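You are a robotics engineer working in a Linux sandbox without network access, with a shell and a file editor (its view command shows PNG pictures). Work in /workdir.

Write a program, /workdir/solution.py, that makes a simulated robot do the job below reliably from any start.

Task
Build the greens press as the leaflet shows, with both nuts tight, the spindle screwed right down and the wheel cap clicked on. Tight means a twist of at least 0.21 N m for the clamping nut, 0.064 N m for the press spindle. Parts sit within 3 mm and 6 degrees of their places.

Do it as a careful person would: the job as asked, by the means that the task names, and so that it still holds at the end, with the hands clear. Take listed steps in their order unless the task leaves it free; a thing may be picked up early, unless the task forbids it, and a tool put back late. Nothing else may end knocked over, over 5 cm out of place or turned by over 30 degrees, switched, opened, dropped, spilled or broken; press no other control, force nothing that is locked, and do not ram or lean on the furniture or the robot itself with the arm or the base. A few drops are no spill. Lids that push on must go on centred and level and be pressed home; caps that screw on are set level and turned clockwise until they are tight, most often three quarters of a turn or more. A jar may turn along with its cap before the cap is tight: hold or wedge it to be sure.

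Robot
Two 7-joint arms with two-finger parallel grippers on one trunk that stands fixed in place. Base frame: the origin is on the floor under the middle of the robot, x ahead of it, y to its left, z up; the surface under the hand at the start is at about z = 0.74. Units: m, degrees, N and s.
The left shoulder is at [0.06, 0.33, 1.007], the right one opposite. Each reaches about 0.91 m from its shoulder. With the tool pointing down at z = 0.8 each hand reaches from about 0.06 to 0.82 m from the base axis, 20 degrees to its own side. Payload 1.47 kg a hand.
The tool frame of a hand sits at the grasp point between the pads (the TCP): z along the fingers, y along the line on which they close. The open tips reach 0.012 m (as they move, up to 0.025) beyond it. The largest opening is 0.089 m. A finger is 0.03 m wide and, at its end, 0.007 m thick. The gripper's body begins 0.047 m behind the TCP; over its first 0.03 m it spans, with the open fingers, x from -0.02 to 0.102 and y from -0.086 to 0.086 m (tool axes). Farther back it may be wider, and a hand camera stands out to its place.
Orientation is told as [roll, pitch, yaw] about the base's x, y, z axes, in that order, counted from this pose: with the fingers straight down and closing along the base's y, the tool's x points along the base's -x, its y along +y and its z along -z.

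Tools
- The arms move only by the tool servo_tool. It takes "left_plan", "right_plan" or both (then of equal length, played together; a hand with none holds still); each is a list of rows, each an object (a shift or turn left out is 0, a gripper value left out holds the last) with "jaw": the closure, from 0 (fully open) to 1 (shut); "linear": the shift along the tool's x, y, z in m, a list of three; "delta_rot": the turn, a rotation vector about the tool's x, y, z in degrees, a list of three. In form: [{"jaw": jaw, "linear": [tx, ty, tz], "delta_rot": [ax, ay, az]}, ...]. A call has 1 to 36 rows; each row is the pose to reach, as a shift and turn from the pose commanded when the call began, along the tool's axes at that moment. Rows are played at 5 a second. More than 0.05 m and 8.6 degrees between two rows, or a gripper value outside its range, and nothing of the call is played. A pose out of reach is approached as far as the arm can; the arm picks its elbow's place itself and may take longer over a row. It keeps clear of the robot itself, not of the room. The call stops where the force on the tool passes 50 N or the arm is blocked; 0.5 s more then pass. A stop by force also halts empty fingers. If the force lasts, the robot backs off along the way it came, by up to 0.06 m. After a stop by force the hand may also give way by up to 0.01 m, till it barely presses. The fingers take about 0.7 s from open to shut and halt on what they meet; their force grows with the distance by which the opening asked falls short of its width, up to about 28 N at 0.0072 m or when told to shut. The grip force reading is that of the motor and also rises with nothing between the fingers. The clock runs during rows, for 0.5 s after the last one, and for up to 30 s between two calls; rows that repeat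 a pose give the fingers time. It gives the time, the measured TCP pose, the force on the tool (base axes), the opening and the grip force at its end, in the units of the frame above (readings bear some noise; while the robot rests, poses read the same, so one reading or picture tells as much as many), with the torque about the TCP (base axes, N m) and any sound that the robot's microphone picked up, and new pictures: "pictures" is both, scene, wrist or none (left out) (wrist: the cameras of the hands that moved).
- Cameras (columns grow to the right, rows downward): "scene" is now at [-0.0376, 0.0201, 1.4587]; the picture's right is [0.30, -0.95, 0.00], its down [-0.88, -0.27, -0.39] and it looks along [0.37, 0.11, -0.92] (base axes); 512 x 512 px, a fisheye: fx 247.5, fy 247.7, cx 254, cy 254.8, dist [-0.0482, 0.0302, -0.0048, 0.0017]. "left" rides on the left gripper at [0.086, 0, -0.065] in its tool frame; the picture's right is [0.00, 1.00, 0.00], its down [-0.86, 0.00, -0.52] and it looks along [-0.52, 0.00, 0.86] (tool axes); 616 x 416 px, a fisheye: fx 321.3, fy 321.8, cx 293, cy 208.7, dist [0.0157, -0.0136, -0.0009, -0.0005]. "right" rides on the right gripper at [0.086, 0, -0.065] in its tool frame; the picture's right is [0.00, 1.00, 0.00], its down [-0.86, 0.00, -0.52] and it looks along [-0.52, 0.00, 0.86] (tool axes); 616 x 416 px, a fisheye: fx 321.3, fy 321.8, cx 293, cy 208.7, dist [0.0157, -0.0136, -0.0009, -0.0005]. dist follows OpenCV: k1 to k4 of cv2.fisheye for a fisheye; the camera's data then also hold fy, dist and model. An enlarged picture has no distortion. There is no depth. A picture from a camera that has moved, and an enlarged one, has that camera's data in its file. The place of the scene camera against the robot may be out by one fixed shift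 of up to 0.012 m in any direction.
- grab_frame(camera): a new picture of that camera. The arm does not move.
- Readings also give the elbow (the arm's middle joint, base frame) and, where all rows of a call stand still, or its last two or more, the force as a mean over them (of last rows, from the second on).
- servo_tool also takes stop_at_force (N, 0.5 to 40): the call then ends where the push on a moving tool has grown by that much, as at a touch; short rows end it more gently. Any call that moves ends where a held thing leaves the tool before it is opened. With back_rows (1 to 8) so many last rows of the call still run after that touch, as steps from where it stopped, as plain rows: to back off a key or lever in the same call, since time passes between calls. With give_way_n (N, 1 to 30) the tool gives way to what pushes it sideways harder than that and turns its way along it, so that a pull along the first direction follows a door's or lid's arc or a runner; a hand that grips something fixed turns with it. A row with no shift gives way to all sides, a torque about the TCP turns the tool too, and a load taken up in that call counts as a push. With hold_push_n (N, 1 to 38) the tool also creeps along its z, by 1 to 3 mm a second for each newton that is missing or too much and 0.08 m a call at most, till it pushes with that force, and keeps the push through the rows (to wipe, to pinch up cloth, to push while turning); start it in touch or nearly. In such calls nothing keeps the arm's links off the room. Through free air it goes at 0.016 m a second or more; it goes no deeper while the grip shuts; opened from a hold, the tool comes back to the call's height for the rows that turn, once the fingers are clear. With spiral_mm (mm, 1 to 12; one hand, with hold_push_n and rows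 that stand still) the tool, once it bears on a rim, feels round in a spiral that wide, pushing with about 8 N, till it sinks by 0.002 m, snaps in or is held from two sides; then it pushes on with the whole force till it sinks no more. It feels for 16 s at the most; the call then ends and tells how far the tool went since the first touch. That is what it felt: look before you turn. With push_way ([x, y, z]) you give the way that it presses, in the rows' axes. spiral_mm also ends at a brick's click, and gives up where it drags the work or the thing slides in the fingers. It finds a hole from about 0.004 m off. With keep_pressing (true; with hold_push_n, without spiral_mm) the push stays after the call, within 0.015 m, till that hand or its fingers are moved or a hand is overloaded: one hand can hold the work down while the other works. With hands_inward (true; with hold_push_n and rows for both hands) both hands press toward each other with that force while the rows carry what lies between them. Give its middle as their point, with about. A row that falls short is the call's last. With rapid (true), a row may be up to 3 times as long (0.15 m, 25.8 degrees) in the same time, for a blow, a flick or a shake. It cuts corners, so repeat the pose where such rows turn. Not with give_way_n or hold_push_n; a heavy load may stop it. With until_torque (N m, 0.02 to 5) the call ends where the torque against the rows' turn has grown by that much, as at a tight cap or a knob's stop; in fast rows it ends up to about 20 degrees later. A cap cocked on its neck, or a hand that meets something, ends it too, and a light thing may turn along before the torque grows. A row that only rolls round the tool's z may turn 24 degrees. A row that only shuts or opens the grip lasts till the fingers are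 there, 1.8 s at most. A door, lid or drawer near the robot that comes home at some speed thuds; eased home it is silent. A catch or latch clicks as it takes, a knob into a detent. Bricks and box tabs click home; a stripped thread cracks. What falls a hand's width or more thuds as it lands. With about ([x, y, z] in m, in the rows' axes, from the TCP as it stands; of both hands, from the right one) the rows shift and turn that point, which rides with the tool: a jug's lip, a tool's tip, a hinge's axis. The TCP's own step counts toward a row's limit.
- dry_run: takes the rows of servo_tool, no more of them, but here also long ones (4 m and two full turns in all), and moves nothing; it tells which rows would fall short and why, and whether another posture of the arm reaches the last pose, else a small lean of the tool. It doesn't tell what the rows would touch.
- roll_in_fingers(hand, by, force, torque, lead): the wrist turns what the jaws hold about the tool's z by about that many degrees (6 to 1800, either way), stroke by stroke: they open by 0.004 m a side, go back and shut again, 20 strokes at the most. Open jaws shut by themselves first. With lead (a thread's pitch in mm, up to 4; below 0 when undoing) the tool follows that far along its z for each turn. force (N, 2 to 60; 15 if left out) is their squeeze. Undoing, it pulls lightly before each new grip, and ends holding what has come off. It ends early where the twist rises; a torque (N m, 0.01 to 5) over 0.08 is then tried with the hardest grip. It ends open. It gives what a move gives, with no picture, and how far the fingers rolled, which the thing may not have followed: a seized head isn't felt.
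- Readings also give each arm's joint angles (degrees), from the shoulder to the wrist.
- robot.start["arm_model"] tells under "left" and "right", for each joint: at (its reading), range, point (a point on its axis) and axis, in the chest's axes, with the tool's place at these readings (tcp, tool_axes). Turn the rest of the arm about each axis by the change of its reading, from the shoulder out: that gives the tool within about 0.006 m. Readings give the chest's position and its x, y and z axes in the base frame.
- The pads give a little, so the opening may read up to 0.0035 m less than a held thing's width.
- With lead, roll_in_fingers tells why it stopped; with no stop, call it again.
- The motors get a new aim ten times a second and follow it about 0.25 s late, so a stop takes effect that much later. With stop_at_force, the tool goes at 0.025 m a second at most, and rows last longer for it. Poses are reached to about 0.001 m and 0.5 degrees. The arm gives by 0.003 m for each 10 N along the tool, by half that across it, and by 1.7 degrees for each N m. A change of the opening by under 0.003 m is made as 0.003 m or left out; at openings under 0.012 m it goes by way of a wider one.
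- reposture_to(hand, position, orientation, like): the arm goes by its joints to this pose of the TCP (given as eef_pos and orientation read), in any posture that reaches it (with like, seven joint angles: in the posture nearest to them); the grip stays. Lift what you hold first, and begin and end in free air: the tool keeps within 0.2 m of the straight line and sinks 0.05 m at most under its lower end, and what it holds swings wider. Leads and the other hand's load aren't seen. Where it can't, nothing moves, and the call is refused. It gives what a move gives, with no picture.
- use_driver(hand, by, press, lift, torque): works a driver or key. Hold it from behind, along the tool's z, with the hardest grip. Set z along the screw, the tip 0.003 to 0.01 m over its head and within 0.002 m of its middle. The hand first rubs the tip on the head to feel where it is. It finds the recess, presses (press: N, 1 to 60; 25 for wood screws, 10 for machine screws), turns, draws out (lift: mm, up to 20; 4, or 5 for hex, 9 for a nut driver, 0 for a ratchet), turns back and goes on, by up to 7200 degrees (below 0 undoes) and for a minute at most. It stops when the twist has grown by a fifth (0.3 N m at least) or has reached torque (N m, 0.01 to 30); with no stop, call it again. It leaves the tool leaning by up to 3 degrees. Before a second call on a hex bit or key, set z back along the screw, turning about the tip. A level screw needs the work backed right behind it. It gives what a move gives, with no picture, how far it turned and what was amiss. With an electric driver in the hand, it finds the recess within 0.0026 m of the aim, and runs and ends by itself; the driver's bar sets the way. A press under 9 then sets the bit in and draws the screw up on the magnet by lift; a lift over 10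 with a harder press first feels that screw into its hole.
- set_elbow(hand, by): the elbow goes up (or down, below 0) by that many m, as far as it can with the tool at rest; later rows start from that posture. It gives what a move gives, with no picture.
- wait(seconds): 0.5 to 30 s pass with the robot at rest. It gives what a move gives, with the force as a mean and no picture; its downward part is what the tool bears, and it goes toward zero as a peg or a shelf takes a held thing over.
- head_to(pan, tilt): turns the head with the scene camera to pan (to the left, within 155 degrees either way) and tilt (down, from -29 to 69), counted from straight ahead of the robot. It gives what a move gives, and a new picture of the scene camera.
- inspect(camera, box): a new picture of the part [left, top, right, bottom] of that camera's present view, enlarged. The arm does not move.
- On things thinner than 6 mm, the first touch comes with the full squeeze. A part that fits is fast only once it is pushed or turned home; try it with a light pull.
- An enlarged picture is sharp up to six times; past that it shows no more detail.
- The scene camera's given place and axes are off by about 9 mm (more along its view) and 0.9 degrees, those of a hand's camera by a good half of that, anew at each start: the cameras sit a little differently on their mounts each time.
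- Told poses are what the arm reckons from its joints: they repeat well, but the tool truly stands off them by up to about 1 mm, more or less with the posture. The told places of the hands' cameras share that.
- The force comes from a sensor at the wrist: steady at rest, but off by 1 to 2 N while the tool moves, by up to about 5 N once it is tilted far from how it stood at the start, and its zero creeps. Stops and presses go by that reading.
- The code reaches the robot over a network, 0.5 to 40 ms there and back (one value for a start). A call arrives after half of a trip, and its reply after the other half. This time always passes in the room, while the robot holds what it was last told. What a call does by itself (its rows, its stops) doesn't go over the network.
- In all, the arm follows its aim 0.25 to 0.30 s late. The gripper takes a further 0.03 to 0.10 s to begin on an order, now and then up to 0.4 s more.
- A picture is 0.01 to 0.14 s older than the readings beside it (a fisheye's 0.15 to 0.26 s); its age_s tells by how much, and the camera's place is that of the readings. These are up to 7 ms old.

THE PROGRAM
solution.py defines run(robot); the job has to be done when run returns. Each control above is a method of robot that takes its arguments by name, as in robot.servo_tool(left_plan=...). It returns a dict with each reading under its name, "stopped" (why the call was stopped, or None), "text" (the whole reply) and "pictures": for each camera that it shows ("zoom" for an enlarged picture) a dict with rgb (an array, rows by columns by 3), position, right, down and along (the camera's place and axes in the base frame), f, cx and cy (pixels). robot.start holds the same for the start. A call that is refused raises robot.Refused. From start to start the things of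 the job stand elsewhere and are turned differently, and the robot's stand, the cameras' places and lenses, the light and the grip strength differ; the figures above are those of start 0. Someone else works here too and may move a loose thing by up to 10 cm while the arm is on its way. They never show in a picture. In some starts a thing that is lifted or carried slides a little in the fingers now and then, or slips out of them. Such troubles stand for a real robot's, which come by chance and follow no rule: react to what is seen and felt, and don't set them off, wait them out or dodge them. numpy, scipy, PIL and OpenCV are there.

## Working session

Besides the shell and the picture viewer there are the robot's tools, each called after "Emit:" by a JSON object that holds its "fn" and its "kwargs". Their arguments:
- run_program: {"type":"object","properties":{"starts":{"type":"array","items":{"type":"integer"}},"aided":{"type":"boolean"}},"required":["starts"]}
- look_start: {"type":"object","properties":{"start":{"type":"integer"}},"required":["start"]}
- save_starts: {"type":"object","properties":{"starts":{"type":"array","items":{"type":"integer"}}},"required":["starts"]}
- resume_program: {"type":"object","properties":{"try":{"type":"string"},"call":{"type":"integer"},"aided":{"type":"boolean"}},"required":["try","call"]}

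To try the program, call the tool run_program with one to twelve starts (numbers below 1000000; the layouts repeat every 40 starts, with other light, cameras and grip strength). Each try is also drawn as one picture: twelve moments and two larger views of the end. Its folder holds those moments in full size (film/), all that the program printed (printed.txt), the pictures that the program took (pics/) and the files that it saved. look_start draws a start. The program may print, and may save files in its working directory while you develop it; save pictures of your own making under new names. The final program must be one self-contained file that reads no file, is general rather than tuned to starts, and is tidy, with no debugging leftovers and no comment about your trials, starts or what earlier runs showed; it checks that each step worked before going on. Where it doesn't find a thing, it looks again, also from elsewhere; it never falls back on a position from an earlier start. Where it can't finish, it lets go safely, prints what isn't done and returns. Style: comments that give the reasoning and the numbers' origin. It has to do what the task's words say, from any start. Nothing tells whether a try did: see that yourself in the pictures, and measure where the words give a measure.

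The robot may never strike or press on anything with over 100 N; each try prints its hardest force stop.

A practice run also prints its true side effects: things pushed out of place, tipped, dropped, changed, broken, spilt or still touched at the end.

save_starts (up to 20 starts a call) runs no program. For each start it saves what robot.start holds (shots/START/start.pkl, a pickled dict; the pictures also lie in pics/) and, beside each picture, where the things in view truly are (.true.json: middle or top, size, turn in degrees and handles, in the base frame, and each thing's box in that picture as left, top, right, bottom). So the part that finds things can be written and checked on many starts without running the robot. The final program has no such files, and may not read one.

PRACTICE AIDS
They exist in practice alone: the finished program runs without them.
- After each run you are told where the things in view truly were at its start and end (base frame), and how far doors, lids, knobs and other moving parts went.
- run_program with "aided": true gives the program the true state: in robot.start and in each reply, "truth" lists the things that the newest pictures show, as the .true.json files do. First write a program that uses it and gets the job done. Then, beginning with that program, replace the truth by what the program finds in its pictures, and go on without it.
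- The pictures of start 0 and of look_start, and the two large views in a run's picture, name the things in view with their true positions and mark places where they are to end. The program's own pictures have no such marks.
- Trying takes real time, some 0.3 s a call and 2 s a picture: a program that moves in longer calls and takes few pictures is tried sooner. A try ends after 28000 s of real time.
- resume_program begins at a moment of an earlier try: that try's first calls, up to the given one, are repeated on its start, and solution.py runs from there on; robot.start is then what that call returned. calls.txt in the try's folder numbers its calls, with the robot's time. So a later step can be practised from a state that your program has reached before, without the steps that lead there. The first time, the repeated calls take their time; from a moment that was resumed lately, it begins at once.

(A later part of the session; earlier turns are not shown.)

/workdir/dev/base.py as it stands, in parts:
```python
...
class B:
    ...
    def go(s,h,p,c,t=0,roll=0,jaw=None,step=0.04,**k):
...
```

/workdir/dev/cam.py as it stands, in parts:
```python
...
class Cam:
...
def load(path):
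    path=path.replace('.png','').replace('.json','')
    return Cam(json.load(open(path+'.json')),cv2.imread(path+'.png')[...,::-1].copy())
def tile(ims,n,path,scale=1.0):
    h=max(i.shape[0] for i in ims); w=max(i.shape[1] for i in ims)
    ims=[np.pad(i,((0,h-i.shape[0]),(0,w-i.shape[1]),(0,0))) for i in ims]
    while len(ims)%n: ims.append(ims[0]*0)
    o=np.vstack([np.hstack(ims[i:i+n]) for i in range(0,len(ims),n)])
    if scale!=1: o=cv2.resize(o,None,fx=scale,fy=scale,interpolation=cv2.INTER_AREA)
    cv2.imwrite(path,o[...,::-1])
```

View /tmp/a.png

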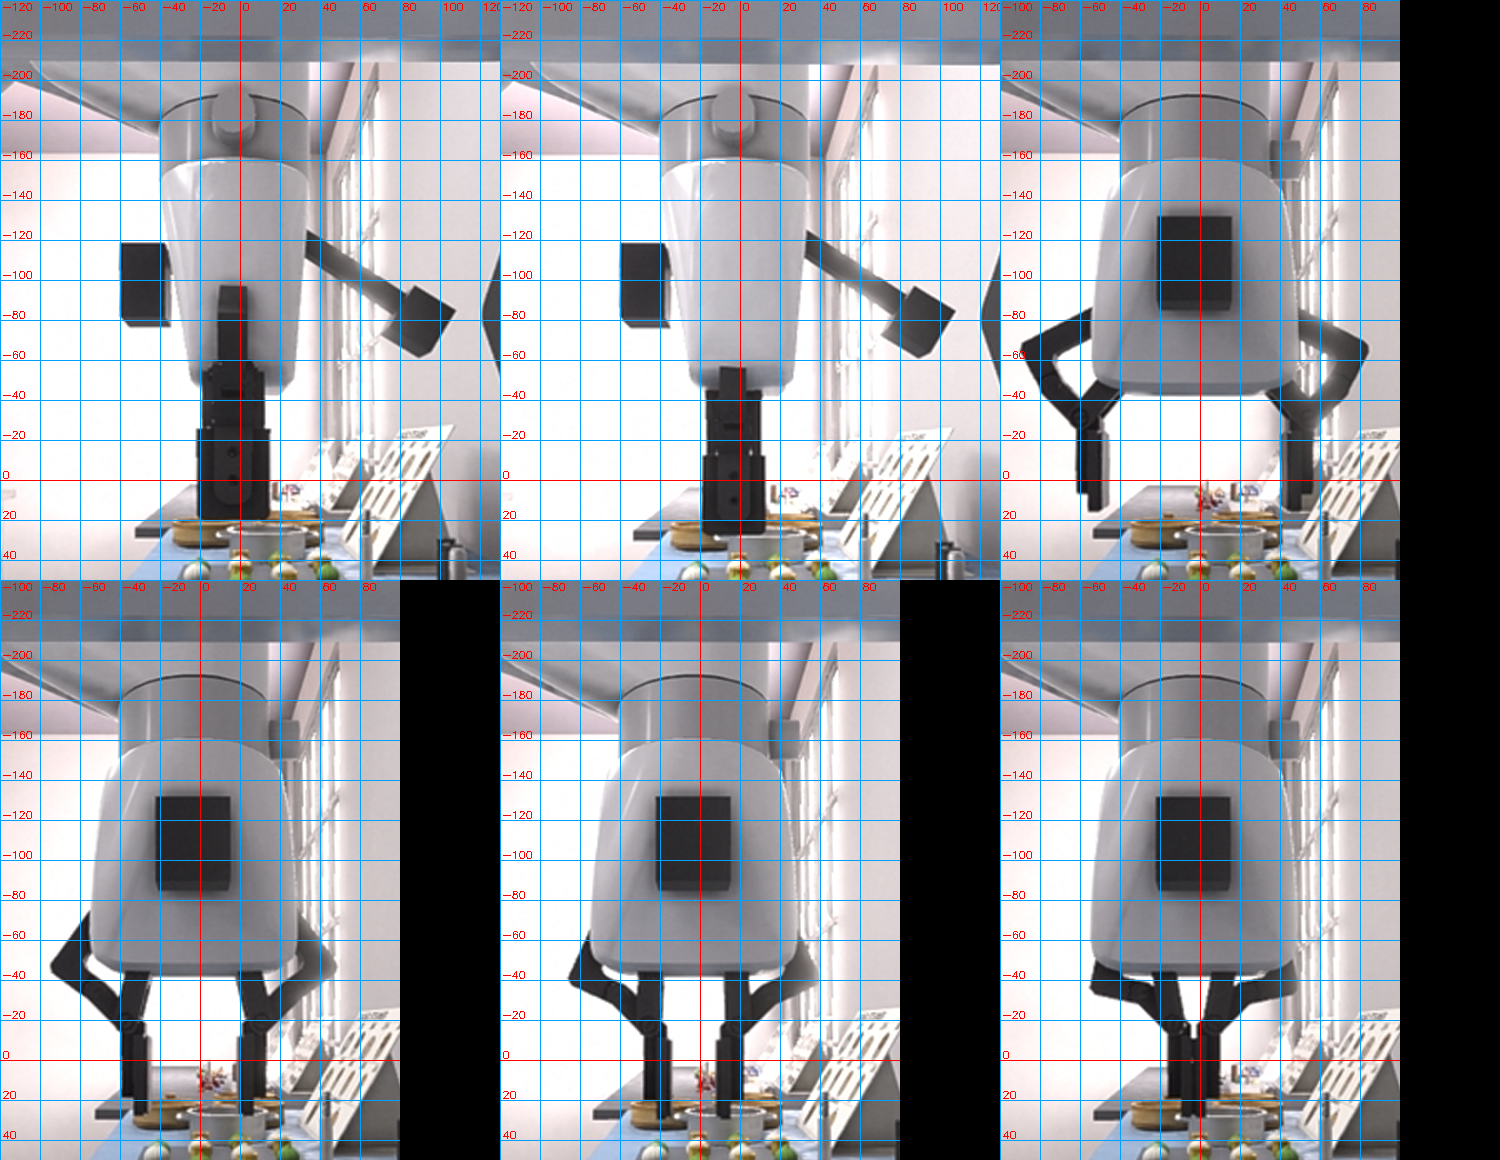

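```bash
cd /workdir; cat dev/base.py dev/cam.py > solution.py; cat >> solution.py <<'E'
def run(robot):
    b=B(robot)
    b.go('right',[0.35,-0.42,1.05],-90)
    b.go('left',[0.25,0.62,1.0],90); b.go('left',[0.51,0.67,.95],30); b.go('left',[0.51,0.67,0.80],30,jaw=1)
    def step(lin,n=1,rep=1,**k):
        rows=[{'linear':[float(v*i/n) for v in lin]} for i in range(1,n+1)]; rows+=rows[-1:]*rep
        r=robot.servo_tool(left_plan=rows,**k); b.last=r
        print(lin,k,r['t'],r['left_eef_pos'],r['left_orientation'],r['left_contact_force'],r['stopped'])
        return r
    for i in range(3): step([0,0,0])
    for i in range(8): step([.0003,0,0])
    for i in range(8): step([-.0003,0,0])
    for i in range(3): step([0,.001,0])
    for i in range(3): step([0,-.001,0])
    for i in range(3): step([0,0,-.03],n=2); step([0,0,.03],n=2)
    for i in range(2): step([0,0,-.03],n=15); step([0,0,.03],n=15)
    r=step([0,0,.05],n=20,stop_at_force=3); print(r['text'])
    step([0,0,0]); step([0,0,-.001]); step([0,0,-.001]); step([0,0,-.01])
    r=step([0,0,.02],n=20,stop_at_force=3)
    step([0,0,0]); step([0,0,-.01])
    r=step([0,0,.02],n=4,stop_at_force=10)
    step([0,0,0]); step([0,0,-.002]); 
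    r=step([0,0,0],n=6,hold_push_n=8); print(r['text'])
    step([0,0,0]); step([0,0,-.01]); step([0,0,-.03])
    print(robot.dry_run(left_plan=[{'linear':[.1,0,0]},{'linear':[.3,0,0]}]))
    print(robot.dry_run(left_plan=[{'linear':[.01,0,0]}]))
E
python3 - <<'E'
import sys,pickle; sys.path.insert(0,'/workdir/dev')
from cam import *
np.set_printoptions(precision=4,suppress=True,linewidth=200)
for s in range(6):
    S=pickle.load(open(f'/workdir/shots/{s}/start.pkl','rb'))
    for h in ('left','right'):
        c=Cam(S['pictures'][h]); m=S['arm_model'][h]; R=np.array(S['chest axes']).T@np.array(m['tool_axes']).T; p=np.array(S[h+'_eef_pos'])
        print(s,h,R.T@(c.p-p),(c.R@R).ravel(),c.f,c.c,c.k)
E
```

```text
0 left [ 0.086  -0.0003 -0.0652] [-0.      1.      0.0012 -0.8563  0.0006 -0.5165 -0.5165 -0.001   0.8563] 321.3 [293.  208.7] [ 0.0157 -0.0136 -0.0009 -0.0005]
0 right [ 0.0861  0.0003 -0.0654] [ 0.      1.      0.0011 -0.8563  0.0006 -0.5165 -0.5165 -0.0009  0.8563] 321.3 [293.  208.7] [ 0.0157 -0.0136 -0.0009 -0.0005]
1 left [ 0.086  -0.0003 -0.0653] [-0.0009  1.      0.0022 -0.8556  0.0004 -0.5177 -0.5177 -0.0023  0.8556] 321.3 [293.  208.7] [ 0.0157 -0.0136 -0.0009 -0.0005]
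1 right [ 0.0861  0.0003 -0.066 ] [-0.001   1.      0.0024 -0.8557  0.0004 -0.5175 -0.5175 -0.0025  0.8557] 321.3 [293.  208.7] [ 0.0157 -0.0136 -0.0009 -0.0005]
2 left [ 0.0864  0.0004 -0.0654] [-0.0002  1.      0.0005 -0.8559  0.0001 -0.5172 -0.5172 -0.0005  0.8559] 321.3 [293.  208.7] [ 0.0157 -0.0136 -0.0009 -0.0005]
2 right [ 0.0868  0.     -0.0657] [-0.0006  1.      0.0008 -0.856  -0.0001 -0.517  -0.517  -0.001   0.856 ] 321.3 [293.  208.7] [ 0.0157 -0.0136 -0.0009 -0.0005]
3 left [ 0.0862  0.0004 -0.0655] [ 0.0021  1.      0.0001 -0.8556  0.0018 -0.5176 -0.5176  0.001   0.8556] 321.3 [293.  208.7] [ 0.0157 -0.0136 -0.0009 -0.0005]
3 right [ 0.0866  0.0003 -0.0656] [ 0.0021  1.     -0.0001 -0.8555  0.0018 -0.5177 -0.5177  0.0012  0.8555] 321.3 [293.  208.7] [ 0.0157 -0.0136 -0.0009 -0.0005]
4 left [ 0.086  -0.0001 -0.0652] [-0.0011  1.      0.0004 -0.8552 -0.0007 -0.5183 -0.5183 -0.0009  0.8552] 321.3 [293.  208.7] [ 0.0157 -0.0136 -0.0009 -0.0005]
4 right [ 0.0861  0.0001 -0.0661] [-0.0012  1.      0.0004 -0.8553 -0.0008 -0.5181 -0.5181 -0.001   0.8553] 321.3 [293.  208.7] [ 0.0157 -0.0136 -0.0009 -0.0005]
5 left [ 0.0865 -0.     -0.0652] [-0.0006  1.     -0.0011 -0.8554 -0.0011 -0.5179 -0.5179  0.0006  0.8554] 321.3 [293.  208.7] [ 0.0157 -0.0136 -0.0009 -0.0005]
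5 right [ 0.0863 -0.0002 -0.0661] [-0.0006  1.     -0.0008 -0.8555 -0.0009 -0.5178 -0.5178  0.0004  0.8555] 321.3 [293.  208.7] [ 0.0157 -0.0136 -0.0009 -0.0005]
```

Emit:
{"fn": "run_program", "kwargs": {"starts": [0]}}

```text
start 0: the program ran to its end; ended at 86 s after 58 calls; force stops 0; side effects: none; picture: runs/008_start0/film.png
truly, at the start (base frame, m): press stand middle [0.522, 0.128, 0.83], turned -89.0 degrees; drip dish middle [0.534, 0.387, 0.754], turned -93.0 degrees; cross trivet middle [0.377, 0.611, 0.746], turned -143.0 degrees; strainer cup middle [0.351, 0.409, 0.77], turned 3.0 degrees; press plate middle [0.535, -0.085, 0.777], turned -90.0 degrees; long sleeve middle [0.672, 0.543, 0.803], turned -100.0 degrees; cross beam middle [0.301, 0.194, 0.746], turned -87.0 degrees; short spacer middle [0.509, -0.303, 0.748], turned -29.0 degrees; thick washer middle [0.322, -0.235, 0.744], turned 175.0 degrees; long sleeve middle [0.662, 0.488, 0.803], turned -100.0 degrees; cross beam middle [0.385, 0.185, 0.746], turned -89.0 degrees; short spacer middle [0.403, -0.224, 0.748], turned -129.0 degrees; thick washer middle [0.344, -0.302, 0.744], turned 20.0 degrees; square bush middle [0.272, 0.026, 0.753], turned 69.0 degrees; hand wheel middle [0.394, -0.107, 0.749], turned 25.0 degrees; clamping nut middle [0.495, -0.234, 0.748], turned -36.0 degrees
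truly, at the end (base frame, m): press stand middle [0.522, 0.128, 0.83], turned -89.0 degrees; drip dish middle [0.534, 0.387, 0.754], turned -93.0 degrees; cross trivet middle [0.377, 0.611, 0.746], turned -143.0 degrees; strainer cup middle [0.351, 0.409, 0.77], turned 3.0 degrees; press plate middle [0.535, -0.085, 0.777], turned -90.0 degrees; long sleeve middle [0.672, 0.543, 0.803], turned -100.0 degrees; cross beam middle [0.301, 0.194, 0.746], turned -87.0 degrees; short spacer middle [0.509, -0.303, 0.748], turned -29.0 degrees; thick washer middle [0.322, -0.235, 0.744], turned 175.0 degrees; long sleeve middle [0.662, 0.488, 0.803], turned -100.0 degrees; cross beam middle [0.385, 0.185, 0.746], turned -89.0 degrees; short spacer middle [0.403, -0.224, 0.748], turned -129.0 degrees; thick washer middle [0.344, -0.302, 0.744], turned 20.0 degrees; square bush middle [0.272, 0.026, 0.753], turned 69.0 degrees; hand wheel middle [0.394, -0.107, 0.749], turned 25.0 degrees; clamping nut middle [0.495, -0.234, 0.748], turned -36.0 degrees
 -150.1] [-0.6, -0.4, 0.9] stopped in row 15 (left hand): the force on the tool changed by as much as was asked; the commanded pose now lies on the row's line, as far along as the tool got
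[0, 0, 0] {} 77.0 [0.5093, 0.6707, 0.7642] [-0.3, -0.2, -150.1] [-0.2, -0.1, -0.1] None
[0, 0, -0.01] {} 77.9 [0.5101, 0.6709, 0.7741] [-0.3, -0.2, -150.1] [-0.5, -0.1, -0.3] None
[0, 0, 0.02] {'stop_at_force': 10} 79.3 [0.51, 0.6713, 0.7644] [-0.3, -0.2, -150.1] [-0.7, -0.6, 0.7] stopped in row 4 (left hand): the force on the tool changed by as much as was asked; the commanded pose now lies on the row's line, as far along as the tool got
[0, 0, 0] {} 80.2 [0.51, 0.6713, 0.7644] [-0.3, -0.2, -150.1] [-0.5, -0.2, 0.4] None
[0, 0, -0.002] {} 81.2 [0.5103, 0.6712, 0.7666] [-0.3, -0.2, -150.1] [-0.1, -0.2, -0.1] None
[0, 0, 0] {'hold_push_n': 8} 83.1 [0.5104, 0.6711, 0.7642] [-0.3, 0.0, -150.1] [-1.8, -1.4, 6.4] None
t: 83.1
left_eef_pos: [0.5104, 0.6711, 0.7642]
left_orientation: [-0.3, 0.0, -150.1]
left_contact_force: [-1.8, -1.4, 6.4]
left_mean force: [-2.59, -1.86, 6.64]
left_moment: [-0.03, -0.07, 0.0]
left_width: 0.0
left_grasp_force: 20.6
left_joint angles: [-36.7, 34.0, -0.4, 105.4, -0.1, 40.6, -7.1]
left_elbow: [0.2259, 0.454, 1.22]
right_eef_pos: [0.3507, -0.4204, 1.05]
right_orientation: [-0.1, -0.2, 90.1]
right_contact_force: [0.1, -0.3, 0.2]
right_mean force: [0.02, -0.26, 0.15]
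right_moment: [0.04, 0.02, 0.0]
right_width: 0.0889
right_grasp_force: 0.1
right_joint angles: [-5.5, -34.9, -8.8, 134.1, -4.9, 80.5, 77.9]
right_elbow: [-0.0651, -0.3261, 1.2769]
left joints allow a turn about the tool's z of: [200.0, -220.0]
chest position: [-0.0001, -0.0002, 1.0071]
chest axes: [[1.0, 0.0, 0.0001], [0.0, 1.0, 0.0002], [-0.0001, -0.0002, 1.0]]
head pan, tilt: [17.3, 67.3]
[0, 0, 0] {} 84.0 [0.5104, 0.6711, 0.7642] [-0.3, 0.0, -150.1] [-1.8, -1.5, 6.5] None
[0, 0, -0.01] {} 85.0 [0.5097, 0.6713, 0.7697] [-0.3, -0.2, -150.1] [-0.2, -0.3, -0.2] None
[0, 0, -0.03] {} 85.9 [0.5101, 0.6708, 0.8001] [-0.3, -0.2, -150.1] [-0.1, -0.2, -0.1] None
{'stopped': None, 'text': 'left hand would fall short: row 2 (row 2: the arm is stretched; short by 0.14 m and 0.0 degrees; no clear posture reaches the last pose from here)', 'left hand would fall short': 'row 2 (row 2: the arm is stretched; short by 0.14 m and 0.0 degrees; no clear posture reaches the last pose from here)', 'pictures': {}}
{'stopped': None, 'text': 'every row is in reach', 'every row is in reach': '', 'pictures': {}}
```

```bash
cd /workdir; cat $(ls -d runs/* | tail -1)/printed.txt | grep -v "^right_\|^chest\|^head" | cut -c1-600
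```

```text
right [ 0.35 -0.42  1.05] -90 0 -> [0.3509, -0.4203, 1.0502] [-90.   -0.2   0.1] [-5.5, -34.9, -8.9, 134.1, -4.9, 80.5, 78.0] None
left [0.25 0.62 1.  ] 90 0 -> [0.2518, 0.6202, 0.9996] [89.9 -0.   0.1] [-49.2, -25.1, -6.2, 135.5, -2.9, 69.5, 36.1] None
left [0.51 0.67 0.95] 30 0 -> [0.51, 0.6688, 0.95] [29.8  0.2 -0.5] [-36.8, 18.6, -0.4, 95.9, 0.7, 65.4, -7.7] None
left [0.51 0.67 0.8 ] 30 0 -> [0.51, 0.6705, 0.8005] [29.9 -0.3  0.3] [-38.0, 30.1, 1.1, 104.9, -1.3, 45.3, -6.2] None
[0, 0, 0] {} 20.9 [0.51, 0.6706, 0.8009] [-0.3, -0.2, -150.1] [-0.3, -0.2, 0.4] None
[0, 0, 0] {} 21.9 [0.51, 0.6707, 0.8008] [-0.3, -0.2, -150.1] [-0.2, -0.2, 0.3] None
[0, 0, 0] {} 22.8 [0.51, 0.6706, 0.8008] [-0.3, -0.2, -150.1] [-0.2, -0.2, 0.4] None
[0.0003, 0, 0] {} 23.8 [0.51, 0.6706, 0.8008] [-0.3, -0.2, -150.1] [-0.3, -0.1, 0.3] None
[0.0003, 0, 0] {} 24.7 [0.51, 0.6707, 0.8008] [-0.3, -0.2, -150.1] [0.0, -0.1, 0.2] None
[0.0003, 0, 0] {} 25.6 [0.5112, 0.671, 0.801] [-0.3, -0.2, -150.1] [-0.1, -0.4, 0.2] None
[0.0003, 0, 0] {} 26.6 [0.5112, 0.6711, 0.8011] [-0.3, -0.2, -150.1] [-0.1, -0.3, 0.1] None
[0.0003, 0, 0] {} 27.5 [0.5108, 0.6718, 0.8011] [-0.3, -0.2, -150.1] [-0.1, -0.2, 0.0] None
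[0.0003, 0, 0] {} 28.4 [0.5108, 0.6718, 0.801] [-0.3, -0.2, -150.1] [-0.2, -0.4, 0.1] None
[0.0003, 0, 0] {} 29.3 [0.5117, 0.6723, 0.8008] [-0.3, -0.2, -150.1] [-0.2, -0.3, -0.3] None
[0.0003, 0, 0] {} 30.3 [0.5117, 0.6723, 0.8009] [-0.3, -0.2, -150.1] [-0.2, -0.4, 0.0] None
[-0.0003, 0, 0] {} 31.2 [0.5117, 0.6723, 0.8008] [-0.3, -0.2, -150.1] [-0.2, -0.4, 0.0] None
[-0.0003, 0, 0] {} 32.1 [0.5117, 0.6723, 0.8008] [-0.3, -0.2, -150.1] [-0.3, -0.3, -0.2] None
[-0.0003, 0, 0] {} 33.1 [0.5107, 0.6718, 0.801] [-0.3, -0.2, -150.1] [-0.1, -0.2, -0.1] None
[-0.0003, 0, 0] {} 34.0 [0.5107, 0.6717, 0.8008] [-0.3, -0.2, -150.1] [-0.2, -0.4, 0.0] None
[-0.0003, 0, 0] {} 34.9 [0.5107, 0.6718, 0.8008] [-0.3, -0.2, -150.1] [-0.1, -0.3, 0.0] None
[-0.0003, 0, 0] {} 35.9 [0.5103, 0.6706, 0.8011] [-0.3, -0.2, -150.1] [-0.2, -0.2, 0.2] None
[-0.0003, 0, 0] {} 36.8 [0.5102, 0.6706, 0.8009] [-0.3, -0.2, -150.1] [-0.3, -0.3, 0.0] None
[-0.0003, 0, 0] {} 37.7 [0.5102, 0.6706, 0.801] [-0.3, -0.2, -150.1] [-0.3, -0.4, 0.1] None
[0, 0.001, 0] {} 38.7 [0.5106, 0.6697, 0.8009] [-0.3, -0.2, -150.1] [-0.4, 0.0, 0.1] None
[0, 0.001, 0] {} 39.6 [0.511, 0.6688, 0.8009] [-0.3, -0.2, -150.1] [-0.4, -0.2, 0.0] None
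[0, 0.001, 0] {} 40.5 [0.5113, 0.6677, 0.8011] [-0.3, -0.2, -150.1] [-0.3, -0.2, -0.2] None
[0, -0.001, 0] {} 41.5 [0.5107, 0.6688, 0.801] [-0.3, -0.2, -150.1] [-0.3, -0.4, 0.2] None
[0, -0.001, 0] {} 42.4 [0.5104, 0.6697, 0.8009] [-0.3, -0.2, -150.1] [-0.5, -0.3, 0.1] None
[0, -0.001, 0] {} 43.3 [0.5102, 0.6709, 0.801] [-0.3, -0.2, -150.1] [-0.1, -0.3, 0.2] None
[0, 0, -0.03] {} 44.5 [0.5096, 0.6703, 0.8306] [-0.3, -0.2, -150.1] [-0.3, -0.3, -0.2] None
[0, 0, 0.03] {} 45.6 [0.5099, 0.6706, 0.801] [-0.3, -0.2, -150.1] [-0.3, -0.5, 0.1] None
[0, 0, -0.03] {} 46.7 [0.5102, 0.6709, 0.8306] [-0.3, -0.2, -150.1] [-0.2, -0.2, -0.2] None
[0, 0, 0.03] {} 47.9 [0.5098, 0.671, 0.8008] [-0.3, -0.2, -150.1] [0.0, -0.4, 0.3] None
[0, 0, -0.03] {} 49.0 [0.5098, 0.6707, 0.8308] [-0.3, -0.2, -150.1] [-0.3, -0.2, -0.2] None
[0, 0, 0.03] {} 50.1 [0.5096, 0.6709, 0.8007] [-0.3, -0.2, -150.1] [-0.3, -0.1, 0.2] None
[0, 0, -0.03] {} 53.9 [0.5101, 0.6706, 0.8313] [-0.3, -0.2, -150.1] [-0.4, -0.1, -0.3] None
[0, 0, 0.03] {} 57.6 [0.5103, 0.6708, 0.8007] [-0.3, -0.2, -150.1] [-0.2, -0.1, 0.0] None
[0, 0, -0.03] {} 61.3 [0.5105, 0.6705, 0.8305] [-0.3, -0.2, -150.1] [0.0, -0.3, -0.1] None
[0, 0, 0.03] {} 65.1 [0.5108, 0.6705, 0.8011] [-0.3, -0.2, -150.1] [-0.3, -0.1, 0.1] None
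[0, 0, 0.05] {'stop_at_force': 3} 68.9 [0.5098, 0.6705, 0.7643] [-0.3, -0.2, -150.1] [-0.3, -0.1, 0.3] stopped in row 17 (left hand): the force on the tool changed by as much as was asked; the commanded pose now lies on the row's line, as far along as the tool got
t: 68.9
left_eef_pos: [0.5098, 0.6705, 0.7643]
left_orientation: [-0.3, -0.2, -150.1]
left_contact_force: [-0.3, -0.1, 0.3]
left_moment: [0.03, -0.05, 0.01]
left_width: 0.0
left_grasp_force: 20.4
left_joint angles: [-36.9, 33.9, -0.2, 105.5, -0.3, 40.8, -6.9]
left_elbow: [0.2251, 0.454, 1.2209]
left joints allow a turn about the tool's z of: [200.0, -220.0]
stopped in row 17 (left hand): the force on the tool changed by as much as was asked; the commanded pose now lies on the row's line, as far along as the tool got
[0, 0, 0] {} 69.8 [0.5098, 0.6705, 0.7643] [-0.3, -0.2, -150.1] [-0.3, -0.3, 0.4] None
[0, 0, -0.001] {} 70.8 [0.5097, 0.6708, 0.7657] [-0.3, -0.2, -150.1] [-0.2, -0.1, -0.2] None
[0, 0, -0.001] {} 71.7 [0.5098, 0.6708, 0.7665] [-0.3, -0.2, -150.1] [-0.2, -0.2, -0.2] None
[0, 0, -0.01] {} 72.6 [0.5097, 0.6708, 0.7763] [-0.3, -0.2, -150.1] [-0.3, -0.4, 0.0] None
[0, 0, 0.02] {'stop_at_force': 3} 76.0 [0.5102, 0.6712, 0.7642] [-0.3, -0.2, -150.1] [-0.6, -0.4, 0.9] stopped in row 15 (left hand): the force on the tool changed by as much as was asked; the commanded pose now lies on the row's line, as far along as the tool got
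[0, 0, 0] {} 77.0 [0.5093, 0.6707, 0.7642] [-0.3, -0.2, -150.1] [-0.2, -0.1, -0.1] None
[0, 0, -0.01] {} 77.9 [0.5101, 0.6709, 0.7741] [-0.3, -0.2, -150.1] [-0.5, -0.1, -0.3] None
[0, 0, 0.02] {'stop_at_force': 10} 79.3 [0.51, 0.6713, 0.7644] [-0.3, -0.2, -150.1] [-0.7, -0.6, 0.7] stopped in row 4 (left hand): the force on the tool changed by as much as was asked; the commanded pose now lies on the row's line, as far along as the tool got
[0, 0, 0] {} 80.2 [0.51, 0.6713, 0.7644] [-0.3, -0.2, -150.1] [-0.5, -0.2, 0.4] None
[0, 0, -0.002] {} 81.2 [0.5103, 0.6712, 0.7666] [-0.3, -0.2, -150.1] [-0.1, -0.2, -0.1] None
[0, 0, 0] {'hold_push_n': 8} 83.1 [0.5104, 0.6711, 0.7642] [-0.3, 0.0, -150.1] [-1.8, -1.4, 6.4] None
t: 83.1
left_eef_pos: [0.5104, 0.6711, 0.7642]
left_orientation: [-0.3, 0.0, -150.1]
left_contact_force: [-1.8, -1.4, 6.4]
left_mean force: [-2.59, -1.86, 6.64]
left_moment: [-0.03, -0.07, 0.0]
left_width: 0.0
left_grasp_force: 20.6
left_joint angles: [-36.7, 34.0, -0.4, 105.4, -0.1, 40.6, -7.1]
left_elbow: [0.2259, 0.454, 1.22]
left joints allow a turn about the tool's z of: [200.0, -220.0]
[0, 0, 0] {} 84.0 [0.5104, 0.6711, 0.7642] [-0.3, 0.0, -150.1] [-1.8, -1.5, 6.5] None
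[0, 0, -0.01] {} 85.0 [0.5097, 0.6713, 0.7697] [-0.3, -0.2, -150.1] [-0.2, -0.3, -0.2] None
[0, 0, -0.03] {} 85.9 [0.5101, 0.6708, 0.8001] [-0.3, -0.2, -150.1] [-0.1, -0.2, -0.1] None
{'stopped': None, 'text': 'left hand would fall short: row 2 (row 2: the arm is stretched; short by 0.14 m and 0.0 degrees; no clear posture reaches the last pose from here)', 'left hand would fall short': 'row 2 (row 2: the arm is stretched; short by 0.14 m and 0.0 degrees; no clear posture reaches the last pose from here)', 'pictures': {}}
{'stopped': None, 'text': 'every row is in reach', 'every row is in reach': '', 'pictures': {}}
```

```bash
mkdir -p /workdir/src; cd /workdir/src; cat > p1_geom.py <<'E'
import cv2
import numpy as np
from scipy.spatial.transform import Rotation

MM = 0.001
TABLE = 0.74        # height of the table top, from the robot's description


# --------------------------------------------------------------------------
# Poses are 4 x 4 matrices in the base frame; angles are in degrees.
# --------------------------------------------------------------------------

def frame(position=(0, 0, 0), axes=np.eye(3)):
    pose = np.eye(4)
    pose[:3, :3], pose[:3, 3] = axes, position
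    return pose


def turn(order, *angles):
    """Turns about the moving axes named in `order`, as a pose."""
    angles = angles if len(angles) > 1 else angles[0]
    return frame(axes=Rotation.from_euler(order, angles, degrees=True).as_matrix())


def shift(x=0.0, y=0.0, z=0.0):
    return frame((x, y, z))


def standing(x, y, z=TABLE, yaw=0.0):
    return shift(x, y, z) @ turn("Z", yaw)


def small(step):
    """The pose made of a shift (step[:3]) and a rotation vector (step[3:])."""
    return frame(step[:3], Rotation.from_rotvec(step[3:], degrees=True).as_matrix())


def as_step(pose):
    return np.r_[pose[:3, 3], Rotation.from_matrix(pose[:3, :3]).as_rotvec(degrees=True)]


def inverse(pose):
    return frame(-pose[:3, :3].T @ pose[:3, 3], pose[:3, :3].T)


def carry(pose, points):
    return np.asarray(points, float) @ pose[:3, :3].T + pose[:3, 3]


def bearing(vector):
    return float(np.degrees(np.arctan2(vector[1], vector[0])))


def heading(angle):
    return np.array([np.cos(np.radians(angle)), np.sin(np.radians(angle)), 0.0])


def wrap(angle, period=360.0):
    return (angle + period / 2) % period - period / 2


def lean(pose):
    """How far the z axis of a pose is from upright."""
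    return float(np.degrees(np.arccos(np.clip(pose[2, 2], -1, 1))))


def apart(a, b):
    """Distance between two poses, seen from above."""
    return float(np.linalg.norm(a[:2, 3] - b[:2, 3]))


E
cat > p2_shapes.py <<'E'
# --------------------------------------------------------------------------
# Shapes. The same models serve to find a part in a picture and to keep the
# hand clear of it.
# --------------------------------------------------------------------------

class Solid:
    """A section swept along z. All sizes are given in mm.

    The section is a point (which gives round things), a box with the half
    sides `box`, or a six-lobed star. `profile` lists (z, growth): the section
    grows outward by that much at that height, which also makes chamfers."""

    def __init__(self, profile, box=None, lobes=0.0, at=(0, 0), hole=False, drawn=True):
        self.z, self.grow = np.array(profile, float).T * MM
        self.box = None if box is None else np.array(box) * MM
        self.lobes, self.at = lobes * MM, np.array(at) * MM
        self.hole, self.drawn = hole, drawn

    def distance(self, points):
        """Roughly the distance of points from the surface; negative inside."""
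        x, y, z = points[..., 0] - self.at[0], points[..., 1] - self.at[1], points[..., 2]
        if self.box is not None:
            side = np.maximum(np.abs(x) - self.box[0], np.abs(y) - self.box[1])
        else:
            side = np.hypot(x, y)
            if self.lobes:
                side = side - self.lobes * np.cos(6 * np.arctan2(y, x))
        side = side - np.interp(z, self.z, self.grow)
        return np.maximum(side, np.maximum(self.z[0] - z, z - self.z[-1]))

    def curves(self, eye, spacing):
        """Its edges and its outline as seen from `eye`, as lines of points."""
        def line(a, b):
            return np.linspace(a, b, max(3, int(np.linalg.norm(np.subtract(b, a)) / spacing)))

        centre = np.r_[self.at, 0.0]
        signs = np.array([(1, 1), (-1, 1), (-1, -1), (1, -1), (1, 1)])
        rings = list(zip(self.z, self.grow))
        for z, grow in rings:
            if self.box is not None:
                corners = np.c_[signs * (self.box + grow), np.full(5, z)] + centre
                yield from (line(a, b) for a, b in zip(corners, corners[1:]))
            elif grow > 0:
                angle = np.linspace(0, 2 * np.pi, max(16, int(2 * np.pi * grow / spacing)))
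                r = grow + self.lobes * np.cos(6 * angle)
                yield np.c_[r * np.cos(angle), r * np.sin(angle), np.full(len(r), z)] + centre
        to_eye = (eye - centre)[:2]
        for (z0, r0), (z1, r1) in zip(rings, rings[1:]):
            if z1 - z0 < 3 * MM or self.lobes or self.hole:
                continue
            if self.box is not None:
                for sign in signs[:4]:
                    yield line(np.r_[sign * (self.box + r0), z0],
                               np.r_[sign * (self.box + r1), z1]) + centre
            elif np.linalg.norm(to_eye) > max(r0, r1):
                opening = np.degrees(np.arccos(r0 / np.linalg.norm(to_eye)))
                for sign in (-1, 1):
                    way = heading(bearing(to_eye) + sign * opening)
                    yield line(way * r0 + (0, 0, z0), way * r1 + (0, 0, z1)) + centre


class Shape:
    """A thing made of solids, with its origin in the middle of its underside.

    `period` is the turn about z after which it looks the same; 0 if round."""

    def __init__(self, name, period, *solids):
        self.name, self.period, self.solids = name, period, solids
        full = [s for s in solids if not s.hole]
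        self.height = max(s.z[-1] for s in full)
        self.radius = max(np.linalg.norm(np.abs(s.at) + s.box + s.grow.max()) if s.box is not None
                          else np.linalg.norm(s.at) + s.grow.max() + s.lobes for s in full)

    def distance(self, points):
        result = np.min([s.distance(points) for s in self.solids if not s.hole], axis=0)
        for solid in self.solids:
            if solid.hole:
                result = np.maximum(result, -solid.distance(points))
        return result

    def hides(self, points, eye):
        """Which points (in the shape's frame) the shape hides from the eye."""
        rays = eye - points
        length = np.linalg.norm(rays, axis=1, keepdims=True)
        rays = rays / length
        # Only the stretch of each ray within the shape's bounding ball is walked.
        middle, ball = (0, 0, self.height / 2), np.hypot(self.radius, self.height / 2)
        nearest = np.sum((middle - points) * rays, axis=1, keepdims=True)
        half = np.sqrt(np.maximum(0, ball ** 2 + nearest ** 2 - np.sum(
            (middle - points) ** 2, axis=1, keepdims=True)))
        first, last = np.clip(nearest - half, 0, length), np.clip(nearest + half, 0, length)
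        steps = first + (last - first) * np.linspace(0.06, 1, 50) ** 2
        walked = points[:, None] + rays[:, None] * steps[..., None]
        return (self.distance(walked) < -0.08 * MM).any(axis=1)

    def edges(self, eye, spacing):
        """Points on the edges that the eye sees, and the edges' directions."""
        curves = [c for s in self.solids if s.drawn for c in s.curves(eye, spacing)]
        points = np.vstack([(c[1:] + c[:-1]) / 2 for c in curves])
        ways = np.vstack([np.diff(c, axis=0) for c in curves])
        keep = (np.abs(self.distance(points)) < 0.3 * MM) & ~self.hides(points, eye)
        return points[keep], ways[keep] / np.linalg.norm(ways[keep], axis=1, keepdims=True)


def barrel(radius, z0, z1, chamfer=0.0, **more):
    """A cylinder whose upper edge is chamfered."""
    top = [(z1 - chamfer, radius), (z1, radius - chamfer)] if chamfer else [(z1, radius)]
    return Solid([(z0, radius)] + top, **more)


def brick(length, width, z0, z1, **more):
    return Solid([(z0, 0), (z1, 0)], box=(length / 2, width / 2), **more)


def bore(radius, z0, z1, chamfer=0.0, **more):
    """A round hole. It overshoots a little so that it leaves no skin."""
    return barrel(radius, z0 - 0.1, z1 + 0.1, -chamfer, hole=True, **more)


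def slot(side, z0, z1):
    return brick(side, side, z0 - 0.1, z1 + 0.1, hole=True)


# The sizes (mm) were measured in enlarged pictures of the parts.
ROD_X = 105
STAND = Shape("stand", 180, brick(260, 170, 0, 8),
              *[Solid([(8, 5), (162, 5), (163, 4), (180, 4), (181, 3)], at=(x, 0))
                for x in (-ROD_X, ROD_X)],
              *[Solid([(8, 4), (12, 4), (16, 1)], at=(x, y))
                for x in (-56.5, 56.5) for y in (-56.5, 56.5)])
DISH = Shape("drip dish", 0, barrel(75, 0, 28), bore(72, 3, 28))
TRIVET = Shape("cross trivet", 90, brick(138, 12, 0, 12), brick(12, 138, 0, 12))
CUP = Shape("strainer cup", 0, barrel(68, 0, 60), bore(65, 3, 60))
PLATE = Shape("press plate", 0, barrel(62, 0, 5), barrel(12, 5, 75, 1))
SLEEVE = Shape("long sleeve", 0, barrel(11, 0, 110, 1), bore(5.5, 0, 110, 1))
BEAM = Shape("cross beam", 180, brick(250, 40, 0, 12), slot(25, 0, 12),
             *[bore(5.5, 0, 12, at=(x, 0)) for x in (-ROD_X, ROD_X)])
SPACER = Shape("short spacer", 0, barrel(11, 0, 16, 1), bore(5.5, 0, 16, 1))
BUSH = Shape("square bush", 90, brick(24, 24, 0, 10), brick(36, 36, 10, 26), bore(7, 0, 26))
WASHER = Shape("thick washer", 0, barrel(13, 0, 8, 1), bore(5.3, 0, 8, 0.7))
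NUT = Shape("clamping nut", 60, barrel(9, 0, 5), barrel(14.7, 5, 17, 1, lobes=1.3), bore(4, 0, 17))
SPINDLE = Shape("press spindle", 90, barrel(7, 0, 40), barrel(14, 40, 54),
                brick(12, 12, 54, 72), barrel(4, 72, 80))
WHEEL = Shape("hand wheel", 90, Solid([(0, 50), (11, 50), (12, 49)]), barrel(14, 0, 18), slot(12.5, 0, 18))
CAP = Shape("wheel cap", 0, Solid([(0, 12), (12, 12), (14, 0)]))
BLOCK = Shape("spindle block", 90, brick(56, 56, 0, 44), bore(8, 4, 44))
RACK = Shape("sleeve rack", 180, brick(90, 40, 0, 8))


E
cat > p3_vision.py <<'E'
# --------------------------------------------------------------------------
# Pictures, and fitting shapes to the edges in them
# --------------------------------------------------------------------------

class View:
    """A picture with its camera. `fix` corrects the camera's told pose."""

    def __init__(self, picture, fix=np.eye(4)):
        axes = np.array([picture["right"], picture["down"], picture["along"]], float).T
        self.told = frame(picture["position"], Rotation.from_matrix(axes).as_matrix())
        self.pose = self.told @ fix
        self.focal = np.array([picture["f"], picture.get("fy", picture["f"])])
        self.centre = np.array([picture["cx"], picture["cy"]])
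        self.fisheye = picture.get("dist")
        self.rgb = np.asarray(picture["rgb"])
        # On a log scale an edge between two dark faces counts like one between bright ones.
        self.tone = cv2.GaussianBlur(np.log(self.rgb.astype(np.float32) + 30), (0, 0), 0.8)
        self.hidden_by = []     # (shape, pose) of things that may stand in the way

    def bend(self, angle):
        return 1 + sum(k * angle ** (2 * i + 2) for i, k in enumerate(self.fisheye))

    def lens(self, local):
        """Pixels of points given in the camera's frame."""
        if self.fisheye is None:
            flat = local[..., :2] / np.maximum(local[..., 2:], 1e-6)
        else:
            off = np.linalg.norm(local[..., :2], axis=-1, keepdims=True) + 1e-12
            angle = np.arctan2(off, local[..., 2:])
            flat = local[..., :2] / off * angle * self.bend(np.minimum(angle, 1.3))
        return flat * self.focal + self.centre

    def pixels(self, points):
        return self.lens(carry(inverse(self.pose), points))

    def on_level(self, pixels, z):
        """Where the rays through these pixels meet the height z."""
        flat = (np.asarray(pixels, float) - self.centre) / self.focal
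        ahead = np.ones(flat.shape[:-1] + (1,))
        if self.fisheye is not None:
            angle = bent = np.linalg.norm(flat, axis=-1, keepdims=True) + 1e-12
            for _ in range(6):
                angle = bent / self.bend(angle)
            flat, ahead = flat / bent * np.sin(angle), np.cos(angle)
        rays = np.concatenate([flat, ahead], axis=-1) @ self.pose[:3, :3].T
        return self.pose[:3, 3] + rays * (z - self.pose[2, 3]) / np.minimum(rays[..., 2:], -1e-3)

    def shows(self, pixels, margin=3):
        size = np.array(self.rgb.shape[1::-1])
        return np.all((pixels >= margin) & (pixels < size - margin - 1), axis=-1)

    def scale(self, point):
        """Pixels per metre at this point."""
        return self.focal[0] / np.linalg.norm(point - self.pose[:3, 3])

    def edges(self, shape, pose):
        """The edge points of a shape (in its frame) that this picture should show."""
        eye = self.pose[:3, 3]
        spacing = np.clip(shape.radius / 18, 0.8 * MM, 4 * MM)
        points, ways = shape.edges(carry(inverse(pose), eye), spacing)
        keep = self.shows(self.pixels(carry(pose, points)))
        for other, place in self.hidden_by:
            if keep.any():
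                back = inverse(place)
                keep[keep] = ~other.hides(carry(back @ pose, points[keep]), carry(back, eye))
        return points[keep], ways[keep]

    def outline(self, local_pose, points, ways):
        """Pixels and unit normals of edge points, for a pose in the camera's frame."""
        pixels = self.lens(carry(local_pose, points))
        along = self.lens(carry(local_pose, points + ways * 0.1 * MM)) - pixels
        along /= np.linalg.norm(along, axis=1, keepdims=True) + 1e-12
        return pixels, along[:, ::-1] * (1, -1)

    def nearest_edges(self, pixels, normals, reach):
        """Offset (px) along each normal to the likeliest edge, and how clear that edge is."""
        offsets = np.arange(-int(reach) - 3, int(reach) + 4)
        profile = 0
        for aside in (-1.5, 0, 1.5):        # three lines side by side average the grain away
            start = pixels + aside * normals[:, ::-1] * (1, -1)
            grid = (start[:, None] + offsets[:, None] * normals[:, None]).astype(np.float32)
            profile = profile + cv2.remap(self.tone, grid, None, cv2.INTER_LINEAR,
                                          borderMode=cv2.BORDER_REPLICATE) / 3
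        slope = np.linalg.norm(profile[:, 2:] - profile[:, :-2], axis=2) / 2
        before, here, after = slope[:, :-2], slope[:, 1:-1], slope[:, 2:]
        peak = (here >= before) & (here > after) & (here > 0.012)
        where = offsets[2:-2] + 0.5 * (after - before) / np.maximum(2 * here - before - after, 1e-6)
        clear = peak * here ** 2 / (here ** 2 + 0.035 ** 2)
        best = np.argmax(clear * np.exp(-2 * (where * peak / reach) ** 2), axis=1)
        rows = np.arange(len(pixels))
        return (where * peak)[rows, best], clear[rows, best]

    def edge_field(self, blur):
        """Edge direction at each pixel as a doubled angle, weighted by clearness and spread."""
        gx = cv2.Sobel(self.tone, -1, 1, 0, scale=1 / 8)
        gy = cv2.Sobel(self.tone, -1, 0, 1, scale=1 / 8)
        xx, yy, xy = (gx * gx).sum(2), (gy * gy).sum(2), (gx * gy).sum(2)
        field = np.dstack([xx - yy, 2 * xy]) / (xx + yy + 0.05 ** 2)[..., None]
        return cv2.GaussianBlur(field, (0, 0), blur)


def search(view, shape, guess, span, yaws=(0,)):
    """The best pose on a grid of level shifts (up to `span`) and turns about the vertical."""
    step = max(span / 10, 0.5 * MM)
    field = view.edge_field(max(1.0, 0.7 * step * view.scale(guess[:3, 3])))
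    line = np.arange(-span, span + step / 2, step)
    shifts = np.stack(np.meshgrid(line, line, [0.0]), axis=-1).reshape(-1, 3)
    best = (-np.inf, guess)
    for yaw in yaws:
        pose = frame(guess[:3, 3], (turn("Z", yaw) @ guess)[:3, :3])
        points, ways = view.edges(shape, pose)
        if len(points) < 10:
            continue
        _, normals = view.outline(inverse(view.pose) @ pose, points, ways)
        doubled = np.c_[normals[:, 0] ** 2 - normals[:, 1] ** 2, 2 * normals.prod(axis=1)]
        grid = view.pixels(carry(pose, points) + shifts[:, None]).astype(np.float32)
        scores = (cv2.remap(field, grid, None, cv2.INTER_LINEAR) * doubled).sum(2).mean(1)
        if scores.max() > best[0]:
            best = (scores.max(), shift(*shifts[scores.argmax()]) @ pose)
    return best[1]


def adjust(sightings, sigma, reach):
    """Robust least squares on the distances between model edges and picture edges.

    A sighting is (view, shape, place); place(x) gives the shape's pose in that
    camera's frame for the unknowns x, which are expected within `sigma` of 0.
    Edges are first sought within `reach` (m), then ever closer.
    Returns x and the share of the model's edges that the pictures confirm."""
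    sigma = np.asarray(sigma, float)
    free, x = np.flatnonzero(sigma), np.zeros(len(sigma))
    support = 0.0
    for stage in np.geomspace(reach, 0.4 * MM, 4):
        samples = [view.edges(shape, view.pose @ place(x)) for view, shape, place in sightings]
        for _ in range(3):
            rows, misses, hits = [np.diag(1 / sigma[free])], [-x[free] / sigma[free]], []
            for (view, _, place), (points, ways) in zip(sightings, samples):
                if len(points) < 10:
                    continue
                pose = place(x)
                scale = view.focal[0] / np.linalg.norm(carry(pose, points.mean(0)))
                window = max(2.0, stage * scale)
                pixels, normals = view.outline(pose, points, ways)
                offset, clear = view.nearest_edges(pixels, normals, window)
                hits.append((clear > 0.2) & (np.abs(offset) < max(1.2, 0.35 * MM * scale)))
                weight = np.sqrt(clear) / (1 + (2 * offset / window) ** 2) / window
                slopes = []
                for i in free:
                    step = np.eye(len(x))[i] * sigma[i] * 1e-3
                    moved = view.lens(carry(place(x + step), points)) - pixels
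                    slopes.append((moved * normals).sum(1) / step[i])
                rows.append(np.array(slopes).T * weight[:, None])
                misses.append(offset * weight)
            x[free] += np.linalg.lstsq(np.vstack(rows), np.concatenate(misses), rcond=None)[0]
            support = float(np.concatenate(hits).mean()) if hits else 0.0
    return x, support


def fit(views, shape, guess, sigma, reach=2 * MM, axes=np.eye(3)):
    """Refine a pose. `sigma` tells how far it may shift along and turn about `axes`."""
    pivot = frame(carry(guess, (0, 0, shape.height / 2)), axes)

    def moved(x):
        return pivot @ small(x) @ inverse(pivot) @ guess

    x, support = adjust([(v, shape, lambda x, v=v: inverse(v.pose) @ moved(x)) for v in views],
                        sigma, reach)
    return moved(x), support


E
cd ..; cat > dev/tools.py <<'E'
import sys,glob,pickle,json,os
sys.path.insert(0,'/workdir/dev')
import numpy as np, cv2
from cam import tile
np.set_printoptions(precision=4,suppress=True,linewidth=200)
for f in sorted(glob.glob('/workdir/src/p*.py')): exec(compile(open(f).read(),f,'exec'))
def loadpic(path):
    path=path.replace('.png','').replace('.json','')
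    d=json.load(open(path+'.json')); d['rgb']=cv2.imread(path+'.png')[...,::-1].copy(); return d
def overlay(view,items,up=1,crop=False):
    im=cv2.resize(view.rgb,None,fx=up,fy=up,interpolation=cv2.INTER_CUBIC) if up!=1 else view.rgb.copy()
    al=[]
    for shape,pose in items:
        p,w=view.edges(shape,pose)
        if not len(p): continue
        px,n=view.outline(inverse(view.pose)@pose,p,w); off,cl=view.nearest_edges(px,n,3)
        al.append(px)
        for q,o,c in zip((px+.5)*up-.5,off,cl):
            cv2.circle(im,(int(q[0]*16),int(q[1]*16)),16,(0,255,0) if c>.2 and abs(o)<1.5 else (255,0,255),-1,cv2.LINE_AA,4)
    if crop and al:
        al=np.vstack(al)*up; a=np.maximum(al.min(0)-20,0).astype(int); b=(al.max(0)+20).astype(int); im=im[a[1]:b[1],a[0]:b[0]]
    return im
E
cat > /tmp/c.py <<'E'
exec(open('/workdir/dev/tools.py').read())
import time
L=[l for l in pickle.load(open('runs/007_start0/log.pkl','rb')) if l['tag']=='standz']
V=[View(l['pic']) for l in L]
g=standing(.522,.128,TABLE,-89)
t=time.time()
# each view on its own first
ps=[]
for v in V:
    p=search(v,STAND,g,.015); p,s=fit([v],STAND,p,[.01,.01,.01,1,1,2],4*MM); print(as_step(inverse(g)@p),s); ps.append(p)
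print(time.time()-t)
from scipy.optimize import least_squares
pts=np.array([(x,y,z) for x in(-.1,.1) for y in(-.07,.07) for z in(0,.1)])
def res(x): return np.concatenate([(carry(inverse(v.told@small(x[:6]))@g@small(x[6:]),pts)-carry(inverse(v.pose)@p,pts)).ravel() for v,p in zip(V,ps)])*1000
x0=least_squares(res,np.zeros(12),x_scale=[1e-3]*3+[1]*3+[1e-3]*3+[1]*3).x; print(x0,res(x0).std())
x,s=adjust([(v,STAND,lambda x,v=v: inverse(v.told@small(x0[:6]+x[:6]))@g@small(x0[6:]+x[6:])) for v in V],[.01]*3+[1]*3+[.01]*3+[.5,.5,2],2*MM); x+=x0
print(x,s)
V=[View(l['pic'],small(x[:6])) for l in L]; g=g@small(x[6:])
for v in V:
    p,s=fit([v],STAND,g,[.01,.01,.01,1,1,2],1.5*MM); print(as_step(inverse(g)@p),s)
tile([overlay(V[i],[(STAND,g)],2,True) for i in (1,5)],1,'/tmp/a.png')
E
python3 /tmp/c.py
```

```text
[ 0.0024 -0.0005  0.007   0.4415 -0.2975  0.5241] 0.8161993769470405
[-0.0018 -0.0037  0.0049 -0.4844 -0.3286  0.5773] 0.6601671309192201
[-0.0037  0.0007  0.0027 -0.238   0.1454  0.3643] 0.5627906976744186
[-0.0007  0.0033  0.0036  0.3706  0.0309  0.381 ] 0.5716272600834492
[-0.0044  0.0004  0.0037 -0.3812  1.0319  0.5891] 0.6997885835095138
[ 0.0008 -0.0049  0.0027 -0.0881 -0.1898  0.1034] 0.5816793893129771
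[ 0.0028 -0.0014  0.0054  0.1998 -0.3719  0.4759] 0.8219749652294854
0.6831800937652588
[ 0.0016 -0.0031  0.0032  0.4032 -0.2154  0.0756 -0.0006 -0.0002 -0.0003  0.037   0.0215  0.2656] 0.9920147358634221
[ 0.0031 -0.0031  0.0033  0.448  -0.4095 -0.4383 -0.0009 -0.0004  0.0018 -0.0641  0.0897  0.5799] 0.7305166374781086
[-0.0002  0.      0.0002 -0.0583  0.0734  0.1059] 0.8084112149532711
[-0.0001  0.0001  0.0001  0.0216 -0.1151  0.1031] 0.8025034770514604
[-0.      0.      0.0003  0.0418 -0.2222 -0.0191] 0.7635239567233385
[-0.0004  0.0001  0.0007 -0.045  -0.1561 -0.0157] 0.7520891364902507
[ 0.0001 -0.0003 -0.0001  0.0128  0.0304 -0.2036] 0.7042553191489361
[ 0.0004 -0.0001  0.0006  0.1407 -0.3406 -0.3046] 0.7762345679012346
[-0.     -0.0014 -0.0007 -0.2897 -0.0042  0.0661] 0.8233657858136301
```

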